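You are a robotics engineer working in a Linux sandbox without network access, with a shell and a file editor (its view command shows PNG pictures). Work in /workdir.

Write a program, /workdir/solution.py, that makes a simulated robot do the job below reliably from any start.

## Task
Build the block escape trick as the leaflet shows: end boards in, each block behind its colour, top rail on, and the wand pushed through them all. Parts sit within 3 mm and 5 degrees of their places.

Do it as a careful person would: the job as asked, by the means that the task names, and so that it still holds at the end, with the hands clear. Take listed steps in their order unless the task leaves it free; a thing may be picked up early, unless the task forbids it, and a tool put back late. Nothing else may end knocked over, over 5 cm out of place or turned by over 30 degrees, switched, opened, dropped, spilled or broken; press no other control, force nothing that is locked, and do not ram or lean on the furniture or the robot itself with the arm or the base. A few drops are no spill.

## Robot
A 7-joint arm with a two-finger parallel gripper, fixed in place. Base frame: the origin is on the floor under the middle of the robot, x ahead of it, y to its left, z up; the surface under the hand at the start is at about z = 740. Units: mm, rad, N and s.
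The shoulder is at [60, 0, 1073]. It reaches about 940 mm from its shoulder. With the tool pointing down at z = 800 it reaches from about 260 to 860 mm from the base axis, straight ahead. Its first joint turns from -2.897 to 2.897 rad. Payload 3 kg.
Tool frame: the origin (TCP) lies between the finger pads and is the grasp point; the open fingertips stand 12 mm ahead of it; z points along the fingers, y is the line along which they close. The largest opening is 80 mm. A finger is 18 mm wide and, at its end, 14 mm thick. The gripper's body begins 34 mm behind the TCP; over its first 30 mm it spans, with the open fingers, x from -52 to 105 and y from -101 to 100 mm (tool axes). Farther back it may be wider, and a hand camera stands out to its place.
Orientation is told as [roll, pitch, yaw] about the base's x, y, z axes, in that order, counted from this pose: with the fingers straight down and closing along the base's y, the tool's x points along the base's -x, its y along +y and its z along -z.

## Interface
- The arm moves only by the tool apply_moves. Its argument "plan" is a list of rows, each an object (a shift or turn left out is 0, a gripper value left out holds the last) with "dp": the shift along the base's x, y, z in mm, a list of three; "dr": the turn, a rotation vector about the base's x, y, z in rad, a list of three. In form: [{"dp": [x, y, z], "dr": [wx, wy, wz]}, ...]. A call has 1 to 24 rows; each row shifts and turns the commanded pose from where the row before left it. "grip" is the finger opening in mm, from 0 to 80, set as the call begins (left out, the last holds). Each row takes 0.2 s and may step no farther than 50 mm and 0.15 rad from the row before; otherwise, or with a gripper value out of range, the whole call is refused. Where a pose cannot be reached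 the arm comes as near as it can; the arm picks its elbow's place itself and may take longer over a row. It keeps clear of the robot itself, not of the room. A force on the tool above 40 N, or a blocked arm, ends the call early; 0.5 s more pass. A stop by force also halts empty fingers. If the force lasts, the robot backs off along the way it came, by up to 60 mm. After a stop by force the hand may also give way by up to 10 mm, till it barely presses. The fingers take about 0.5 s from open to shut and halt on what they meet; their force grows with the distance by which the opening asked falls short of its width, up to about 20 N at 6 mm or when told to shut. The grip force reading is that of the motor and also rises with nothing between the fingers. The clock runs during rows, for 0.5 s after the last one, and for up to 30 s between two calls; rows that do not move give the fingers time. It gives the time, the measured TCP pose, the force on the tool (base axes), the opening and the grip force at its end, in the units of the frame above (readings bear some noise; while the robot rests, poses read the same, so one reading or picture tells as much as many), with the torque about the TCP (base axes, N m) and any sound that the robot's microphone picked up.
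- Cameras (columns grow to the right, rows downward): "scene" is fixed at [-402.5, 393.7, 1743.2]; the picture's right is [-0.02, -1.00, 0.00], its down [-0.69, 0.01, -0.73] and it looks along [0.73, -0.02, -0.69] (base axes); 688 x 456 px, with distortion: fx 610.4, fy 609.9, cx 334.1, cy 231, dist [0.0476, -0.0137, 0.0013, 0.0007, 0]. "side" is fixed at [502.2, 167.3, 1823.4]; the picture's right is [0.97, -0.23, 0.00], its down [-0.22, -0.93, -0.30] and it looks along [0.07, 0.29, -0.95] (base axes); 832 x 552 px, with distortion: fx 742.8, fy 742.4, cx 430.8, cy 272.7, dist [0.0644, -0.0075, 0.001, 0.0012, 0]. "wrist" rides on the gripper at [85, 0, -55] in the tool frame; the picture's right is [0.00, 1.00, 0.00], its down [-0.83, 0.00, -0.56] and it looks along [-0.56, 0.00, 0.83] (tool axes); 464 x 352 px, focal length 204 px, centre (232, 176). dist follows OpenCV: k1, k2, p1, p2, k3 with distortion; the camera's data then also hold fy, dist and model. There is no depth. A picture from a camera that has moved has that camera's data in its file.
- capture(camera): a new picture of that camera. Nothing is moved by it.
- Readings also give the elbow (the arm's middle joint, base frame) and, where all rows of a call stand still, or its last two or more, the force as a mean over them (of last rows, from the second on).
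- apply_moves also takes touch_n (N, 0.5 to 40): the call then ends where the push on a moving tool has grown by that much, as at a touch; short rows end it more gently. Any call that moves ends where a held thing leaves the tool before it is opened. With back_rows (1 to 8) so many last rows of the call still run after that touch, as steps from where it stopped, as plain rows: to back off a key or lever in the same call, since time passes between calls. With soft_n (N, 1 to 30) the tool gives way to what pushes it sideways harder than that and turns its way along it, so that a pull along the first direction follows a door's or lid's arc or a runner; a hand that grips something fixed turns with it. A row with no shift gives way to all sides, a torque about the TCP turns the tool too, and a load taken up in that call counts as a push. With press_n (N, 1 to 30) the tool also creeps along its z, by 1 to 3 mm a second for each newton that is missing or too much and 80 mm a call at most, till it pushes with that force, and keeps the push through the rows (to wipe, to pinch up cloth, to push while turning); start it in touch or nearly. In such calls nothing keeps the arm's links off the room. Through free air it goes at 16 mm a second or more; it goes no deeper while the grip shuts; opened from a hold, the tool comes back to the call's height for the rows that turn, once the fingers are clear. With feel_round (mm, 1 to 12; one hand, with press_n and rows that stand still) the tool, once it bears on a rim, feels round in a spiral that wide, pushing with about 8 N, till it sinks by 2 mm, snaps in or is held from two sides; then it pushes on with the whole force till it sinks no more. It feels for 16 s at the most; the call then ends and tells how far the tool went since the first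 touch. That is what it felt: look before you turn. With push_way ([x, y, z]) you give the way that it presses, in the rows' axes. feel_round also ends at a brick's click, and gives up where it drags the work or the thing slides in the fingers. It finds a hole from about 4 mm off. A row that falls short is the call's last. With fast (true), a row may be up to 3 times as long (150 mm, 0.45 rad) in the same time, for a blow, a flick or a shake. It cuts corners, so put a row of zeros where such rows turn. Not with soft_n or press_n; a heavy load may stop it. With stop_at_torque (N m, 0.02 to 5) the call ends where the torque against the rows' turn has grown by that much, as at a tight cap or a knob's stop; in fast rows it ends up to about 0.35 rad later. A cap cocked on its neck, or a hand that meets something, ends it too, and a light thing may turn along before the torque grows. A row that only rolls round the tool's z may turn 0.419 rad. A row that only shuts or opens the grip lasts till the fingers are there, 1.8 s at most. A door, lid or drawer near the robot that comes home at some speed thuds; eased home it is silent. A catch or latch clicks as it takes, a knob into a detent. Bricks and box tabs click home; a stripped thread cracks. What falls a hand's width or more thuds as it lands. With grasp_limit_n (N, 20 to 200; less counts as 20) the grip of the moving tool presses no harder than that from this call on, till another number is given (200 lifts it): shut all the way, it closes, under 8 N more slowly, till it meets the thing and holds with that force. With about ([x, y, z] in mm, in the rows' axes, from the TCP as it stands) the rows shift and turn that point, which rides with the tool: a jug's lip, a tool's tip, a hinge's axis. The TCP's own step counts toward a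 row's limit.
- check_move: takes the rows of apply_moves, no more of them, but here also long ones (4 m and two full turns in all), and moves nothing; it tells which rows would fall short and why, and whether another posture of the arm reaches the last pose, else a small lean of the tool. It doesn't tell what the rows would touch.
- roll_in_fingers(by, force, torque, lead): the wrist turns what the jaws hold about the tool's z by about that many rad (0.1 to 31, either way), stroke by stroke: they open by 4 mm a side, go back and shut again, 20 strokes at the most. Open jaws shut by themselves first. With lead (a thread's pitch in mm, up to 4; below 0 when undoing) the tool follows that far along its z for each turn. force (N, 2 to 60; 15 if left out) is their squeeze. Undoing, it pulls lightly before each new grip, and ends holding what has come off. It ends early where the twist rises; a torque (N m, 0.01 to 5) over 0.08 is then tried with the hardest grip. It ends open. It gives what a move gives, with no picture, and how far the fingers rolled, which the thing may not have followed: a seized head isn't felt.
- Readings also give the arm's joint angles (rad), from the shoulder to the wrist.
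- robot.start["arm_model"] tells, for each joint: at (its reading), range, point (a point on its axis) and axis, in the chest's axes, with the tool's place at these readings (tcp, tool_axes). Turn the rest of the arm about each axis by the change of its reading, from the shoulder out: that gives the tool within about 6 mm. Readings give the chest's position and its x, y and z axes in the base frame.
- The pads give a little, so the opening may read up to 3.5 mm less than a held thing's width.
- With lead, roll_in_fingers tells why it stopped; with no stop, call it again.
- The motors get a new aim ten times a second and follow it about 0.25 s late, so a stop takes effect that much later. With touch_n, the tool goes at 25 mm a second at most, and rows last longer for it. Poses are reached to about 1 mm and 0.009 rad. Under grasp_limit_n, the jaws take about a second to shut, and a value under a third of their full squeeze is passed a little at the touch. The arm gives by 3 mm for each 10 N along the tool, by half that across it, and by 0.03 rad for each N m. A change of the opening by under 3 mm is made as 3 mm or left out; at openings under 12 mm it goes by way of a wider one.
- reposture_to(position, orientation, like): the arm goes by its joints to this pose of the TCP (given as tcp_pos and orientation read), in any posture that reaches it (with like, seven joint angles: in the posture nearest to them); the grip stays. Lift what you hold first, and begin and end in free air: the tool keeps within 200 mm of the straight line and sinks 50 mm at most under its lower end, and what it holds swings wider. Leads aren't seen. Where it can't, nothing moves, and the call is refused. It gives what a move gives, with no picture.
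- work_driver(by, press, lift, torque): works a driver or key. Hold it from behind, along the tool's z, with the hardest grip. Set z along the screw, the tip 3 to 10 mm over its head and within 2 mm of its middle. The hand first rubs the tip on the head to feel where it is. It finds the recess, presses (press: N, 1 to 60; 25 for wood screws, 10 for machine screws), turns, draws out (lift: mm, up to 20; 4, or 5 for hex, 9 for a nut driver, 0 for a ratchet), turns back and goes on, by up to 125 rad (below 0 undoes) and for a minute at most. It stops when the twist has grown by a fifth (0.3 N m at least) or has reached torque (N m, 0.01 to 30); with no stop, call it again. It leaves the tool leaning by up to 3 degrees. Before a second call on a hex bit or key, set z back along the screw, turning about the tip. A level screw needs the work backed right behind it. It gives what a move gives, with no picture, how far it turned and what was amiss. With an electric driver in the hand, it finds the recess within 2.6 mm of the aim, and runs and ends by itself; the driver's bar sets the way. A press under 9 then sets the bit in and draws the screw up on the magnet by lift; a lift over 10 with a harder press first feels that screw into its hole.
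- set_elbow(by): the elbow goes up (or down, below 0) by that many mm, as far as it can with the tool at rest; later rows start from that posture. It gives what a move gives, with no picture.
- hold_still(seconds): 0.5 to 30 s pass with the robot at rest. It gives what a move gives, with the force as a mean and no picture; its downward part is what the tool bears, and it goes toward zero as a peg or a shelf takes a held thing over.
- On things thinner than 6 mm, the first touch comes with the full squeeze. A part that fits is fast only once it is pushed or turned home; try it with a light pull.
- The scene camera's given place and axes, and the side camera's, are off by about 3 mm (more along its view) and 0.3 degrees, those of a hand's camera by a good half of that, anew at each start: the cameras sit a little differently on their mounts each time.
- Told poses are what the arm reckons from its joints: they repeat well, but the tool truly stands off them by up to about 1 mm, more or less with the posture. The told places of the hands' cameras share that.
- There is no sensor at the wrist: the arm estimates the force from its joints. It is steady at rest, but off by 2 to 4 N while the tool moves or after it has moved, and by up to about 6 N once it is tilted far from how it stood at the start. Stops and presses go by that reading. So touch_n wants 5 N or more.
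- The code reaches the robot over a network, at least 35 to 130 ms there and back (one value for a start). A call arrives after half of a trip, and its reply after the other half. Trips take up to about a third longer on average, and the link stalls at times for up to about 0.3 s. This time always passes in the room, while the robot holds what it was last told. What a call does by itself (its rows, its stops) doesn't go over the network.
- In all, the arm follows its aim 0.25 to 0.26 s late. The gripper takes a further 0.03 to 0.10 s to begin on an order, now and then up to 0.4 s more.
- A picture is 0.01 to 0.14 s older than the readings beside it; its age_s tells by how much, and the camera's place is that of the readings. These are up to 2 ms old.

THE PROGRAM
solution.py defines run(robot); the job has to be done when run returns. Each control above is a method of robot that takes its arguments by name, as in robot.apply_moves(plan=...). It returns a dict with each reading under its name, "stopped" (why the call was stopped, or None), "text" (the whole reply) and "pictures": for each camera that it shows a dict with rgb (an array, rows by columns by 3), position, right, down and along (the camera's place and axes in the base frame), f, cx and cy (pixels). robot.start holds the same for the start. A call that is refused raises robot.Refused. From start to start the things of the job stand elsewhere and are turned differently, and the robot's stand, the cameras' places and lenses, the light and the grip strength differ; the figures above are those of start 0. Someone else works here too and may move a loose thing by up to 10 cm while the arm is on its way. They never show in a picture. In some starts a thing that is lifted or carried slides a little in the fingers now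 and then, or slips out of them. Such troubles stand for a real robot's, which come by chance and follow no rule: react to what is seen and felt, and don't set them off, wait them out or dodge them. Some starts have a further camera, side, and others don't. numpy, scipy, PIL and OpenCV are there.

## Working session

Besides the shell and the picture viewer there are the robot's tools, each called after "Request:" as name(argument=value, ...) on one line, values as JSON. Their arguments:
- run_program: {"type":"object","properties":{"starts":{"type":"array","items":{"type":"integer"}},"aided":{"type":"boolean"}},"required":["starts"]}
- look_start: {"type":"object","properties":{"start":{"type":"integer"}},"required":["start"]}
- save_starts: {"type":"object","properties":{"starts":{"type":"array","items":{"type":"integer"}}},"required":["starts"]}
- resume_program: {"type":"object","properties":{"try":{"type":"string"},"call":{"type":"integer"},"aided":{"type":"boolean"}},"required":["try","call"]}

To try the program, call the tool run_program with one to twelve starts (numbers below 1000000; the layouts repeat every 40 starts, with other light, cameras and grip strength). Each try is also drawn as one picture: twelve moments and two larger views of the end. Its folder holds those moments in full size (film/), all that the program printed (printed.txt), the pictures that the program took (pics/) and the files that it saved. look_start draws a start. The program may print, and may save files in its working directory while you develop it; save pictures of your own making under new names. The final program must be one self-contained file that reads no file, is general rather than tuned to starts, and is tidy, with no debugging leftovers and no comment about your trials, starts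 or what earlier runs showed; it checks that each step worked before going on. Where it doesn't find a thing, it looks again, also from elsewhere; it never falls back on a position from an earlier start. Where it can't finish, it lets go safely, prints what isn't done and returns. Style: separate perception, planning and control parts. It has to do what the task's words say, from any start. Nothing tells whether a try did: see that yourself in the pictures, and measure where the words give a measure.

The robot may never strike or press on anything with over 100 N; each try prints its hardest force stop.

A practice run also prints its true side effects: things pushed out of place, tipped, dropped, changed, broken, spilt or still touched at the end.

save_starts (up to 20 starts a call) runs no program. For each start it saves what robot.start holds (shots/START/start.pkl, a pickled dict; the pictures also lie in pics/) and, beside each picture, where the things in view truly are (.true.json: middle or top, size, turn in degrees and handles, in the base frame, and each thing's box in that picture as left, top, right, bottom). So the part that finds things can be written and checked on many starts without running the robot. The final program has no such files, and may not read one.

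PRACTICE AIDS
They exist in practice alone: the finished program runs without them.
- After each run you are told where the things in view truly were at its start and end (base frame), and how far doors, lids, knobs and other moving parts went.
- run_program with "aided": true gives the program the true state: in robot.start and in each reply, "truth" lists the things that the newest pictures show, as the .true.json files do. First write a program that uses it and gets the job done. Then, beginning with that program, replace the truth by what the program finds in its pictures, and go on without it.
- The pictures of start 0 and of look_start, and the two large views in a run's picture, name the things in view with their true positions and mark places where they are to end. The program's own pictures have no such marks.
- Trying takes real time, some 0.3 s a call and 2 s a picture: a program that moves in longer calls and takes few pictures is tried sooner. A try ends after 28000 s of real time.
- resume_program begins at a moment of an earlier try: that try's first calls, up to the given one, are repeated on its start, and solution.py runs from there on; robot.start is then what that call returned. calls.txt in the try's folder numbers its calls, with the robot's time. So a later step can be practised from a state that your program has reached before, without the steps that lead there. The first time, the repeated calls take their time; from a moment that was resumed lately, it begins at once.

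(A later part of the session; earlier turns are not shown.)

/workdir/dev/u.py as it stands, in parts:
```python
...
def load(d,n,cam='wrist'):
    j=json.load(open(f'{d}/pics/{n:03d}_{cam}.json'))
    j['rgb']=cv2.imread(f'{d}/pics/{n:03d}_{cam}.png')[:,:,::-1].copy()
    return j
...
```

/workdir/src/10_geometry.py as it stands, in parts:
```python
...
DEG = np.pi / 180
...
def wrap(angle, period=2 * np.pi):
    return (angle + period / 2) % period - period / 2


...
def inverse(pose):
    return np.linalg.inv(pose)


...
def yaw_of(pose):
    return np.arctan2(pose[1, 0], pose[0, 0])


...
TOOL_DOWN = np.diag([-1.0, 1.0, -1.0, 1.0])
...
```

```bash
cd /workdir/dev; cat > insstat.py <<'E'
from vis import *
rows=[]
for d in sorted(glob.glob(f'/workdir/runs/{sys.argv[1]}*/log.pkl')):
    LL=pickle.load(open(d,'rb')); V={e['n']:e for e in LL['views']}; E=LL['events']
    for i,e in enumerate(E):
        if e['kind'] not in('in','miss') or e.get('spare') or not e['name'] or sys.argv[2] not in e['name']: continue
        held=[x for x in E[:i] if x['kind']=='held'][-1]; pl=[x for x in E[:i] if x['kind']=='plinth'][-1]; v=V[held['pic']]
        g=inverse(held['pose'])@v['tool']; part=e['at']@inverse(g)
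        def err(name,P):
            ts=[t for t in v['truth'] if t['name']==name]
            return min((P[:3,3]-t['centre'] for t in ts),key=np.linalg.norm) if ts else np.full(3,np.nan)
        eb=err(e['name'],held['pose']); ep=err('weighted plinth',pl['pose'])
        A=v['tool'][:3,:3]@TOOL_DOWN[:3,:3]   # x = way the camera faces
        if held['pic']!=pl['pic']: continue
        off=(part[:3,3]-e['place'][:3,3])@A
        rows.append((e['kind']=='in',*off[:2],*(eb@A),*(ep@A),abs(A[:,0]@e['place'][:3,0]),wrap(yaw_of(part)-yaw_of(e['place']),np.pi)/DEG))
        if len(sys.argv)>3: print(d.split('/')[-2][4:],e['name'][:6],e['kind'],e['misses'],'aimed',off[:2].round(1),'eb',(eb@A).round(1),'ep',(ep@A).round(1),'true',(off-eb@A+ep@A)[:2].round(1),'yaw%.1f'%rows[-1][-1])
R=np.array(rows); print(len(R),'in',R[:,0].mean()); print('mean eb,ep',np.nanmean(R[:,3:9],0),'sd',np.nanstd(R[:,3:9],0))
for k in (1,0): print(k,'aimed mean',R[R[:,0]==k,1:3].mean(0),'sd',R[R[:,0]==k,1:3].std(0))
E
python3 insstat.py 012 block v | grep -v 'start14 green'
```

```text
start11 yellow in 0 aimed [-0.   0.3] eb [0.  0.6 0.1] ep [ 0.  -0.3  0.1] true [-0.1 -0.7] yaw-0.2
start11 red bl in 0 aimed [-0.1  0.4] eb [-0.2  0.3 -0.1] ep [ 0.1 -0.7 -0.2] true [ 0.2 -0.6] yaw-0.3
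start11 green  in 0 aimed [-0.1  0.1] eb [ 0.1  0.4 -0.2] ep [-0.1 -0.7  0.2] true [-0.3 -1. ] yaw0.3
start11 blue b in 0 aimed [-0.5 -0.3] eb [ 0.  -0.7 -0.6] ep [ 0.3 -0.5 -0.1] true [-0.3 -0.1] yaw-0.4
start11 orange miss 0 aimed [-0.   0.1] eb [-0.4  0.2 -0.3] ep [-0.1 -0.3  0.2] true [ 0.2 -0.4] yaw-0.1
start11 orange in 1 aimed [ 0.  -0.3] eb [-0.4  0.  -0.2] ep [-0.1 -0.4  0.1] true [ 0.3 -0.7] yaw-0.1
start11 purple in 0 aimed [ 0.5 -0.1] eb [ 0.3  0.1 -0.1] ep [ 0.4 -0.3 -0.2] true [ 0.6 -0.5] yaw0.1
start14 yellow in 0 aimed [0.3 0.4] eb [ 0.2  0.5 -2.4] ep [-0.1  0.8 -0.5] true [-0.   0.7] yaw0.1
start14 yellow in 0 aimed [0.7 0.4] eb [-0.3  0.1 -1.4] ep [-0.3  0.6 -0.6] true [0.7 0.8] yaw0.1
start14 yellow in 0 aimed [ 0.1 -0.2] eb [ 0.7  1.1 -1.2] ep [-0.3  0.8 -0.3] true [-0.9 -0.4] yaw-0.1
start14 red bl in 0 aimed [0.2 0.1] eb [-0.5 -0.4  0.3] ep [-0.8 -0.5  0. ] true [-0.2 -0. ] yaw0.2
start14 blue b in 0 aimed [0.5 0.4] eb [ 0.5 -0.4 -0.6] ep [-1.  -0.8 -0.3] true [-1.   0.1] yaw-0.1
start14 orange in 0 aimed [-0.2 -0.4] eb [-0.3 -1.1 -0.3] ep [-0.9 -0.6 -0.2] true [-0.9  0.1] yaw-0.2
start14 purple in 0 aimed [ 0.1 -0.1] eb [-1.1 -0.4 -0. ] ep [-0.9 -0.6 -0.1] true [ 0.3 -0.2] yaw0.3
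start22 yellow in 0 aimed [ 0.1 -0.3] eb [ 0.1 -0.4  0.4] ep [0.2 0.  0.1] true [0.2 0.1] yaw-0.2
start22 red bl miss 0 aimed [ 0.5 -0.5] eb [-0.2  0.4 -0. ] ep [-0.2 -0.   0.3] true [ 0.5 -0.9] yaw0.1
start22 red bl in 1 aimed [-0.   0.3] eb [ 0.3 -0.1  0.1] ep [-0.1 -0.   0.5] true [-0.4  0.4] yaw0.1
start22 green  in 0 aimed [-0.1  0.2] eb [-0.4 -0.2 -0.1] ep [-0.1 -0.1  0.4] true [0.1 0.4] yaw-0.0
start22 blue b miss 0 aimed [0.5 0.2] eb [ 0.2  0.6 -0.6] ep [-0.4 -0.1  0.1] true [-0.2 -0.5] yaw-0.0
start22 blue b miss 1 aimed [-0.1  0.3] eb [-0.3  0.2  0.1] ep [-0.4  0.1  0.2] true [-0.2  0.1] yaw-0.0
start22 blue b in 2 aimed [ 1.3 -0.5] eb [-0.1  0.2  0.1] ep [-0.5  0.   0.2] true [ 0.9 -0.6] yaw-0.0
start22 orange in 0 aimed [-0.   0.1] eb [ 0.1 -0.1 -0. ] ep [-0.4  0.   0.1] true [-0.6  0.2] yaw0.2
start22 purple in 0 aimed [-0.6 -0.1] eb [ 0.9 -0.1 -0.3] ep [0.3 0.1 0.5] true [-1.1  0.2] yaw0.2
start23 yellow miss 0 aimed [0.7 0.1] eb [-0.1  0.5 -0.5] ep [-0.2  0.2 -0. ] true [ 0.5 -0.2] yaw0.1
start23 yellow in 1 aimed [-0.1  0.1] eb [ 0.9  0.6 -1.9] ep [ 0.1  0.4 -0. ] true [-0.9 -0.1] yaw-0.0
start23 yellow in 1 aimed [0.5 0.1] eb [-0.1 -0.3 -0.4] ep [-0.3 -0.  -0.2] true [0.3 0.4] yaw0.1
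start23 red bl in 0 aimed [ 0.3 -0.4] eb [ 0.3  0.3 -0.3] ep [-0.1 -0.1 -0.1] true [-0.  -0.8] yaw-0.1
start23 green  miss 0 aimed [0.3 0.3] eb [ 0.1 -0.1  0.1] ep [ 0.  -0.2 -0.2] true [0.2 0.2] yaw-0.1
start23 green  in 1 aimed [-0.1 -0.6] eb [ 0.3 -0.3 -0.1] ep [-0.2 -0.5 -0.1] true [-0.7 -0.7] yaw-0.1
start23 blue b in 0 aimed [-0.1  0.2] eb [ 0.1 -0.2 -0.5] ep [-0.2 -0.5 -0.1] true [-0.4 -0.1] yaw0.3
start23 orange miss 0 aimed [0.8 0.2] eb [ 2.2 -0.3 -1. ] ep [-0.3 -0.5  0.1] true [-1.7  0.1] yaw0.2
start23 orange in 1 aimed [ 1.2 -0.8] eb [ 1.7 -0.4 -0.4] ep [-0.4 -0.4  0. ] true [-0.9 -0.8] yaw0.1
start23 purple miss 0 aimed [ 0.5 -0.1] eb [-0.1 -0.9  0.5] ep [ 0.1 -0.1 -0.3] true [0.6 0.6] yaw0.0
start23 purple miss 1 aimed [-0.   0.4] eb [-0.1 -0.9 -0.4] ep [ 0.  -0.4 -0.3] true [0.2 0.9] yaw-0.0
start23 purple miss 2 aimed [ 0.8 -0.8] eb [ 0.3 -0.1 -0.1] ep [-0.1  0.  -0.3] true [ 0.4 -0.6] yaw-0.1
start23 purple in 3 aimed [-0.5  0.5] eb [ 0.7 -0.2  0.3] ep [ 0.1 -0.  -0.2] true [-1.1  0.7] yaw-0.1
62 in 0.6451612903225806
mean eb,ep [-0.5  -0.22 -0.2  -0.52 -0.22 -0.07] sd [0.92 0.46 0.53 0.47 0.36 0.21]
1 aimed mean [-0.24 -0.01] sd [0.66 0.31]
0 aimed mean [0.2  0.06] sd [0.59 0.64]
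```

```bash
cd /workdir; ls; wc -l src/*.py; cat src/10_geometry.py src/15_shapes.py
```

```text
__pycache__
build.sh
dev
pics
runs
shots
solution.py
src
start0
tabl.py
v
  179 src/10_geometry.py
  229 src/15_shapes.py
  327 src/20_perception.py
  229 src/25_scene.py
  405 src/30_planning.py
  433 src/40_control.py
 1802 total
"""Builds the block escape trick: end boards, blocks, top rail, wand.

Geometry    poses, boxes, and the shapes of the parts and of the hand
Perception  finds things in pictures and fits their shapes to the edges seen
Planning    chooses grasps, places, viewpoints and paths that are clear and within reach
Control     moves the arm, and runs and checks the steps of the job

Lengths are in mm, angles in rad; a pose is a 4 x 4 matrix in the base frame.
"""
import contextlib
import functools
import itertools

import cv2
import numpy as np
from scipy.spatial.transform import Rotation


# ======================================================================================
# Geometry
# ======================================================================================

X, Y, Z = np.eye(3)
DEG = np.pi / 180
TABLE = 740.0


def unit(v):
    return v / np.maximum(np.linalg.norm(v, axis=-1, keepdims=True), 1e-9)


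def wrap(angle, period=2 * np.pi):
    return (angle + period / 2) % period - period / 2


def shift(x=0.0, y=0.0, z=0.0):
    pose = np.eye(4)
    pose[:3, 3] = x, y, z
    return pose


def turn(rotation_vector):
    pose = np.eye(4)
    pose[:3, :3] = cv2.Rodrigues(np.asarray(rotation_vector, float))[0]
    return pose


def upright(x, y, z, yaw):
    return shift(x, y, z) @ turn(Z * yaw)


def frame(x_axis, y_axis, z_axis, origin):
    pose = np.eye(4)
    pose[:3] = np.column_stack([x_axis, y_axis, z_axis, origin])
    return pose


def inverse(pose):
    return np.linalg.inv(pose)


def carry(pose, points):
    return np.asarray(points, float) @ pose[:3, :3].T + pose[:3, 3]


def yaw_of(pose):
    return np.arctan2(pose[1, 0], pose[0, 0])


def difference(start, end):
    """The shift and the rotation vector, in base axes, that lead from one pose to another."""
    return end[:3, 3] - start[:3, 3], Rotation.from_matrix(end[:3, :3] @ start[:3, :3].T).as_rotvec()


def displaced(pose, move, spin):
    """The pose, shifted and turned about its own origin."""
    result = turn(spin) @ pose
    result[:3, 3] = pose[:3, 3] + move
    return result


def apart(a, b):
    """The distance and the angle between two poses."""
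    move, spin = difference(a, b)
    return np.linalg.norm(move), np.linalg.norm(spin)


class Boxes:
    """A set of oriented boxes."""

    def __init__(self, poses=(), halves=()):
        self.poses = np.reshape(poses, (-1, 4, 4)).astype(float)
        self.halves = np.reshape(halves, (-1, 3)).astype(float)

    @staticmethod
    def spanning(*spans):
        """Boxes given as (x0, x1, y0, y1, z0, z1)."""
        spans = np.reshape(spans, (-1, 3, 2))
        return Boxes([shift(*s.mean(1)) for s in spans], np.ptp(spans, axis=2) / 2)

    @staticmethod
    def rod(x0, x1, radius):
        """A round bar along x, as an octagon."""
        slab = Boxes.spanning((x0, x1, -radius, radius, -0.4 * radius, 0.4 * radius))
        return sum((slab.at(turn(X * k * np.pi / 4)) for k in range(4)), Boxes())

    def __add__(self, other):
        return Boxes(np.concatenate([self.poses, other.poses]), np.concatenate([self.halves, other.halves]))

    def at(self, pose):
        return Boxes(pose @ self.poses, self.halves)

    def grown(self, margin):
        return Boxes(self.poses, np.maximum(self.halves + margin, 0.01))

    def corners(self):
        signs = np.array(list(itertools.product((-1, 1), repeat=3)))
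        local = signs * self.halves[:, None]
        return (local @ self.poses[:, :3, :3].transpose(0, 2, 1) + self.poses[:, None, :3, 3]).reshape(-1, 3)

    def hide(self, points, eye):
        """Which of the points cannot be seen from the eye."""
        axes, centres = self.poses[:, :3, :3], self.poses[:, None, :3, 3]
        origin, ray = (points - centres) @ axes, (eye - points) @ axes
        ray[np.abs(ray) < 1e-9] = 1e-9
        a, b = (-self.halves[:, None] - origin) / ray, (self.halves[:, None] - origin) / ray
        enter, leave = np.minimum(a, b).max(2), np.maximum(a, b).min(2)
        return ((enter < leave) & (leave > 0) & (enter < 1)).any(0)

    def clearance(self, poses, others, far=30.0):
        """For these boxes at each of the poses, the gap to the others, up to far."""
        poses = np.reshape(poses, (-1, 4, 4))
        result = np.full(len(poses), far, np.float32)
        into_others = inverse(others.poses)[:, :3].astype(np.float32)
        own_halves, other_halves = self.halves.T.astype(np.float32), others.halves.T.astype(np.float32)
        reach = np.linalg.norm(own_halves, axis=0)[:, None] + np.float32(far)
        for first in range(0, len(poses), 400):
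            mine = (poses[first:first + 400, None] @ self.poses).astype(np.float32)
            offsets = np.array([mine[..., 3] @ into_others[:, axis].T for axis in range(3)])
            outside = np.maximum(np.abs(offsets) - other_halves[:, None, None], 0)
            n, m, k = np.nonzero((outside * outside).sum(0) < reach ** 2)
            axes = np.ascontiguousarray((into_others[k, :, :3] @ mine[n, m, :3, :3]).T)
            np.minimum.at(result, first + n, separation(axes, offsets[:, n, m, k], own_halves[:, m], other_halves[:, k]))
        return result


def separation(axes, offset, a, b):
    """The widest gap along any separating axis between boxes of halves a, given in the frames of boxes of halves b."""
    size, one, two = np.abs(axes), [1, 2, 0], [2, 0, 1]
    along_a = np.abs((axes * offset).sum(1)) - a - (size * b).sum(1)
    along_b = np.abs(offset) - b - (size * a[:, None]).sum(0)
    across = (np.abs(offset[two] * axes[:, one] - offset[one] * axes[:, two]) - b[one] * size[:, two] - b[two] * size[:, one]
              - a[one, None] * size[two] - a[two, None] * size[one] - 0.01) / np.sqrt(np.maximum(1 - axes * axes, 1e-6))
    return np.maximum(np.maximum(along_a, along_b).max(0), across.max((0, 1)))


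# The hand, in the tool frame.
TOOL_DOWN = np.diag([-1.0, 1.0, -1.0, 1.0])
CAMERA_TILT = np.arcsin(0.563)
CAMERA_MOUNT = frame(Y, [-np.cos(CAMERA_TILT), 0, -np.sin(CAMERA_TILT)],
                     [-np.sin(CAMERA_TILT), 0, np.cos(CAMERA_TILT)], [85, 0, -55])
PALM = Boxes.spanning((-28, 28, -101, 101, -100, -36))
HAND_BODY = (PALM + Boxes.spanning((-52, 0, -40, 40, -100, -44), (28, 80, -15, 15, -110, -66),
                                   (-55, 55, -55, 55, -290, -100))
             + Boxes.spanning((-22, 22, -14, 14, -34, -5)).at(CAMERA_MOUNT))
MAX_GAP = 80.0


def fingers(gap, wider=0.0):
    """The fingers at an opening, or all the room that they take between it and a wider one."""
    g, h = gap / 2, (gap + wider) / 2
    one = Boxes.spanning((-9, 9, g, h + 14, -9, 12), (-10.5, 10.5, g + 2, h + 20, -19, -9),
                         (-10.5, 10.5, g + 5, h + 27, -36, -19))
    return one + one.at(turn(Z * np.pi))


def tool_pose(position, yaw, pitch=0.0, roll=0.0):
    """A pose of the tool; a pitch above 0 raises the camera's side."""
    return shift(*position) @ turn(Z * yaw) @ turn(Y * pitch) @ turn(X * roll) @ TOOL_DOWN
# What a camera sees of a thing is told by samples: points on its edges, and spots of known colour.
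# A sample has a worth where just one of its two faces is seen (outline), and one where both are (crease).
SAMPLE = np.dtype([('point', 'f4', 3), ('tangent', 'f4', 3), ('face', 'f4', 3), ('other', 'f4', 3),
                   ('radius', 'f4'), ('outline', 'f4'), ('crease', 'f4')])


def samples(points, tangent, face, other, radius=0.0, outline=1.0, crease=0.5):
    result = np.zeros(len(points), SAMPLE)
    result['point'] = points - radius * (np.asarray(face) + other)
    for key, value in zip(SAMPLE.names[1:], (tangent, face, other, radius, outline, crease)):
        result[key] = value
    return result


def line(start, end, step, *faces, **kind):
    count = max(2, round(np.linalg.norm(end - start) / step))
    shares = (np.arange(count)[:, None] + 0.7) / (count + 0.4)
    return samples(start + shares * (end - start), unit(end - start), *faces, **kind)


def ring(centre, face, radius, count, rounding=0.0):
    """A circle on a face or, with a rounding, the end of a rod."""
    angles = (np.arange(count)[:, None] + 0.5) * 2 * np.pi / count
    out = np.cos(angles) * Y + np.sin(angles) * np.cross(face, Y)
    return samples(centre + radius * out, np.cross(face, out), face, out if rounding else face, rounding,
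                   crease=0.0 if rounding else 1.0)


def rectangle(length, width, x=0.0):
    return np.array([(-1, -1), (1, -1), (1, 1), (-1, 1)]) * (length / 2, width / 2) + (x, 0)


def sides(polygon):
    """The sides of a polygon as (start, end, normal); the normals point out if it runs anticlockwise."""
    corners = np.column_stack([polygon, np.zeros(len(polygon))])
    return [(a, b, np.cross(unit(b - a), Z)) for a, b in zip(corners, np.roll(corners, -1, 0))]


def rim(polygon, z, step, face=Z, **kind):
    return np.concatenate([line(a + Z * z, b + Z * z, step, face, out, **kind) for a, b, out in sides(polygon)])


def border(polygon, z, step, face=Z):
    """A rim that counts only while its face is seen."""
    return np.concatenate([line(a + Z * z, b + Z * z, step, face, face, crease=1.0) for a, b, _ in sides(polygon)])


def prism(polygon, height, step, radius=1.0):
    walls = sides(polygon)
    edges = [rim(polygon, way * height / 2, step, way * Z, radius=radius) for way in (-1, 1)]
    for (_, corner, out), (_, _, next_out) in zip(walls, walls[1:] + walls[:1]):
        convex = float(np.cross(out, next_out)[2] > 0)
        edges.append(line(corner - Z * height / 2, corner + Z * height / 2, step, out, next_out,
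                          radius=radius * convex, outline=convex))
    return np.concatenate(edges)


def spots(xs, ys, zs, face=Z, worth=1.0):
    return samples(np.array(list(itertools.product(xs, ys, zs)), float), 0, face, face, crease=worth)


def halo(edges, distance):
    """Spots just outside the outline, where the thing's own colour speaks against it."""
    points = edges['point'] + distance * (edges['face'] + edges['other'])
    return samples(points, 0, edges['face'], edges['other'], outline=-1.0, crease=0.0)


def placed(group, pose):
    group = group.copy()
    group['point'] = carry(pose, group['point'])
    for key in ('tangent', 'face', 'other'):
        group[key] = group[key] @ pose[:3, :3].T
    return group


class Shape:
    """A kind of thing.

    solids bound it; edges and colours are its samples, and telling weighs the colours against the edges.
    It looks the same after half a turn about each of the flips, and lies still when turned by one of the rests.
    It is searched for on a grid of that step, and counts as seen from the least rating on.
    """

    def __init__(self, solids, edges, colours, step, least, flips=(Z,), rests=(0 * Z,), telling=0.5):
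        self.solids, self.step, self.least = solids, step, least
        self.edges = np.concatenate(edges)
        self.colours = {name: np.concatenate(groups) for name, groups in colours.items()}
        self.colour_worth = telling * len(self.edges) / sum(map(len, self.colours.values()))
        self.symmetries = [np.eye(4)] + [turn(axis * np.pi) for axis in flips]
        self.rests = [shift(z=-solids.at(turn(r)).corners()[:, 2].min()) @ turn(r) for r in rests]
        self.radius = np.linalg.norm(solids.corners(), axis=1).max()
        self.lookalikes = [np.eye(4)]

    def nearest(self, pose, other):
        """Of the poses that symmetry makes the same as this one, that which is turned most like the other."""
        return max((pose @ symmetry for symmetry in self.symmetries), key=lambda p: np.sum(p[:3, :3] * other[:3, :3]))

    def distance(self, pose, other):
        return apart(self.nearest(pose, other), other)


def joined(members, step, least):
    """One shape made of several, given with their poses, less the samples that are hidden from most sides."""
    solids = sum((shape.solids.at(pose) for shape, pose in members), Boxes())
    eyes = [300 * np.array([np.cos(side), np.sin(side), 1.3]) for side in np.arange(8) * np.pi / 4]

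    def exposed(group, pose):
        group = placed(group, pose)
        return group[np.mean([solids.grown(-0.6).hide(group['point'], eye) for eye in eyes], axis=0) < 0.7]

    colours = {}
    for shape, pose in members:
        for colour, group in shape.colours.items():
            colours.setdefault(colour, []).append(exposed(group, pose))
    return Shape(solids, [exposed(shape.edges, pose) for shape, pose in members], colours, step, least, flips=(), telling=1.0)


QUARTER = np.pi / 2
CUBE, BORE = 32.0, 16.0
POCKET_X = (np.arange(6) - 2.5) * 36
SLOT_X, DOT_Y, PLINTH_TOP = 117.5, -33.0, 15.0
BOARD_HOLE_Z, SHOULDER_Z = -4.5, 14.5
WAND_END, WAND_RADIUS, WAND_BAND = 147.0, 6.0, 112.0

# How high the parts sit in the plinth's frame.
BLOCK_Z, BOARD_Z = PLINTH_TOP + 11, PLINTH_TOP + 16
RAIL_Z, WAND_Z = BOARD_Z + SHOULDER_Z + 6.2, BLOCK_Z - 1.5


def block_shape(colour):
    edges = prism(rectangle(CUBE, CUBE), CUBE, 4)
    faces = [placed(spots((-10, 10), (-10, 10), [CUBE / 2]), turn(r * QUARTER)) for r in (0 * X, X, 2 * X, -X, Y, -Y)]
    shape = Shape(Boxes([shift()], [CUBE / 2] * 3),
                  [edges] + [ring(way * X * CUBE / 2, way * X, BORE / 2, 16) for way in (-1, 1)],
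                  {colour: faces + [halo(prism(rectangle(CUBE, CUBE), CUBE, 16), 6)]}, step=8, least=0.22,
                  flips=(X, Y, Z), rests=(0 * Z, Y * QUARTER), telling=2.5)
    shape.symmetries += [symmetry @ turn(X * QUARTER) for symmetry in shape.symmetries]
    shape.lookalikes += [turn(Y * QUARTER), turn(Z * QUARTER)]
    return shape


def board_shape():
    half = [(22, -28.5), (22, SHOULDER_Z), (10, SHOULDER_Z), (10, 28.5)]
    edges = placed(prism(np.array(half + [(-y, z) for y, z in half[::-1]]), 12, 4, 1.4), frame(Y, Z, X, (0, 0, 0)))
    faces = [spots([0], (-16, 16), [SHOULDER_Z]), spots([0], (-5, 5), [28.5])]
    for way in (-1, 1):
        faces += [spots([6 * way], (-15, 15), (-20, -5, 9), way * X), spots([6 * way], [0], [20], way * X),
                  spots([0], [22 * way], (-18, -4, 9), way * Y)]
    return Shape(Boxes.spanning((-6, 6, -22, 22, -28.5, SHOULDER_Z), (-6, 6, -10, 10, SHOULDER_Z, 28.5)),
                 [edges] + [ring(way * X * 6 + Z * BOARD_HOLE_Z, way * X, BORE / 2, 16) for way in (-1, 1)],
                 {'oak': faces}, step=5, least=0.15, rests=(0 * Z, Y * QUARTER, X * QUARTER), telling=0.3)


def rail_shape():
    edges = prism(rectangle(268, 38), 12, 7)
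    mortises = [border(rectangle(14, 22, x), way * 6, 3, way * Z) for x in (-SLOT_X, SLOT_X) for way in (-1, 1)]
    along = np.linspace(-100, 100, 8)
    faces = [spots(along, (-10, 10), [6 * way], way * Z) for way in (-1, 1)]
    faces += [spots(along, [19 * way], [0], way * Y) for way in (-1, 1)]
    return Shape(Boxes.spanning((-134, 134, -19, 19, -6, 6)), [edges] + mortises,
                 {'teak': faces + [halo(edges[3::8], 7)]}, step=8, least=0.3, flips=(X, Y, Z), rests=(0 * Z, X * QUARTER))


def wand_shape():
    r = WAND_RADIUS
    edges = [line(r * (a + b) - X * (WAND_END - r), r * (a + b) + X * (WAND_END - r), 6, a, b, radius=r, crease=0.0)
             for a in (Y, -Y) for b in (Z, -Z)]
    for way in (-1, 1):
        band = ring(way * X * WAND_BAND, X, r, 16)
        band['face'] = band['other'] = unit(band['point'] * (0, 1, 1))
        edges += [band, ring(way * X * WAND_END, way * X, r, 16, rounding=4.7)]

    def core(xs, ys=(0,), worth=1.0):
        return [spots(xs, ys, [0], way * Z, worth) for way in (-1, 1)]

    tips = (-140, -130, -120, 120, 130, 140)
    colours = {'black': core(np.linspace(-100, 100, 16)), 'white': core(tips, worth=3) + core(tips[1::3], (-16, 16), -2)}
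    shape = Shape(Boxes.rod(-WAND_END, WAND_END, r), edges, colours, step=7, least=0.22)
    shape.symmetries = [flip @ turn(X * roll * DEG) for flip in shape.symmetries for roll in range(0, 360, 10)]
    return shape


def plinth_shape():
    top = rim(rectangle(274, 94), PLINTH_TOP, 10, radius=1.6)
    edges = [top, rim(rectangle(214.6, 34.6)[::-1], PLINTH_TOP, 9, radius=1.0)]
    edges += [rim(rectangle(14.6, 46.6, x)[::-1], PLINTH_TOP, 5, radius=1.0) for x in (-SLOT_X, SLOT_X)]
    edges += [ring(np.array([x, DOT_Y, PLINTH_TOP + 0.2]), Z, 7.9, 14) for x in POCKET_X]
    wood = [spots(np.linspace(-125, 125, 8), [33], [PLINTH_TOP]), spots((-122, 122), [-35], [PLINTH_TOP]),
            spots(POCKET_X, [0], [PLINTH_TOP]), halo(top[2::5], 14)]
    return Shape(Boxes.spanning((-140, 140, -50, 50, -15, PLINTH_TOP)), edges,
                 {'walnut': wood, 'vivid': [spots(POCKET_X, [DOT_Y], [PLINTH_TOP], worth=3.0)]},
                 step=16, least=0.3, flips=())


def tray_shape(length, width, felt, *fittings):
    """A shallow tray; its origin is on the table."""
    x, y, wall, height = length / 2, width / 2, 6, 12.5
    solids = Boxes.spanning((-x, x, -y, y, 0, 6), (-x, wall - x, -y, y, 0, height), (x - wall, x, -y, y, 0, height),
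                            (-x, x, -y, wall - y, 0, height), (-x, x, y - wall, y, 0, height), *fittings)
    outer = rim(rectangle(length, width), height, 12)
    floor = spots(np.linspace(18 - x, x - 18, 6), np.linspace(15 - y, y - 15, 5), [6])
    return Shape(solids, [outer, border(rectangle(length - 2 * wall, width - 2 * wall), height, 12)],
                 {felt: [floor, halo(outer[1::4], 8)]}, step=20, least=0.25)


def basket_shape():
    """The washing basket with its load; its origin is on the table."""
    outer = rim(rectangle(300, 230), 85, 14)
    outer = outer[(np.abs(outer['point'][:, :2]) < (125, 90)).any(1)]
    lip = halo(outer[::2], -5)
    return Shape(Boxes.spanning((-150, 150, -115, 115, 0, 85), (-130, 130, -95, 95, 85, 148)), [outer],
                 {'grey': [samples(lip['point'] + 5 * Z, 0, Z, Z, crease=1.0), halo(outer[1::3], 12)],
                  'red': [spots((-50, 0, 50), (-35, 35), [70])]}, step=30, least=0.35)


def leaflet_shape():
    """The leaflet on its stand; its origin is on the table, under the middle of its lower edge."""
    sheet = turn(X * 63 * DEG) @ shift(y=148.5)
    outer = rim(rectangle(420, 297), 0, 16)
    paper = [spots(np.linspace(-195, 195, 7), np.linspace(-135, 135, 6), [0]), halo(outer[2::4], 18)]
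    return Shape(Boxes.spanning((-210, 210, -148.5, 148.5, -3, 0)).at(sheet) + Boxes.spanning((-210, 210, 70, 193, 0, 135)),
                 [placed(outer, sheet)], {'white': [placed(group, sheet) for group in paper]}, step=40, least=0.4, flips=())


BLOCKS = {colour: block_shape(colour) for colour in ('yellow', 'red', 'green', 'blue', 'orange', 'purple')}
BOARD, RAIL, WAND, PLINTH = board_shape(), rail_shape(), wand_shape(), plinth_shape()
BLOCK_TRAY = tray_shape(220, 215, 'grey')
WAND_TRAY = tray_shape(320, 115, 'baize', (-91, -79, -45, 45, 6, 16), (79, 91, -45, 45, 6, 16))
BASKET, LEAFLET = basket_shape(), leaflet_shape()
```

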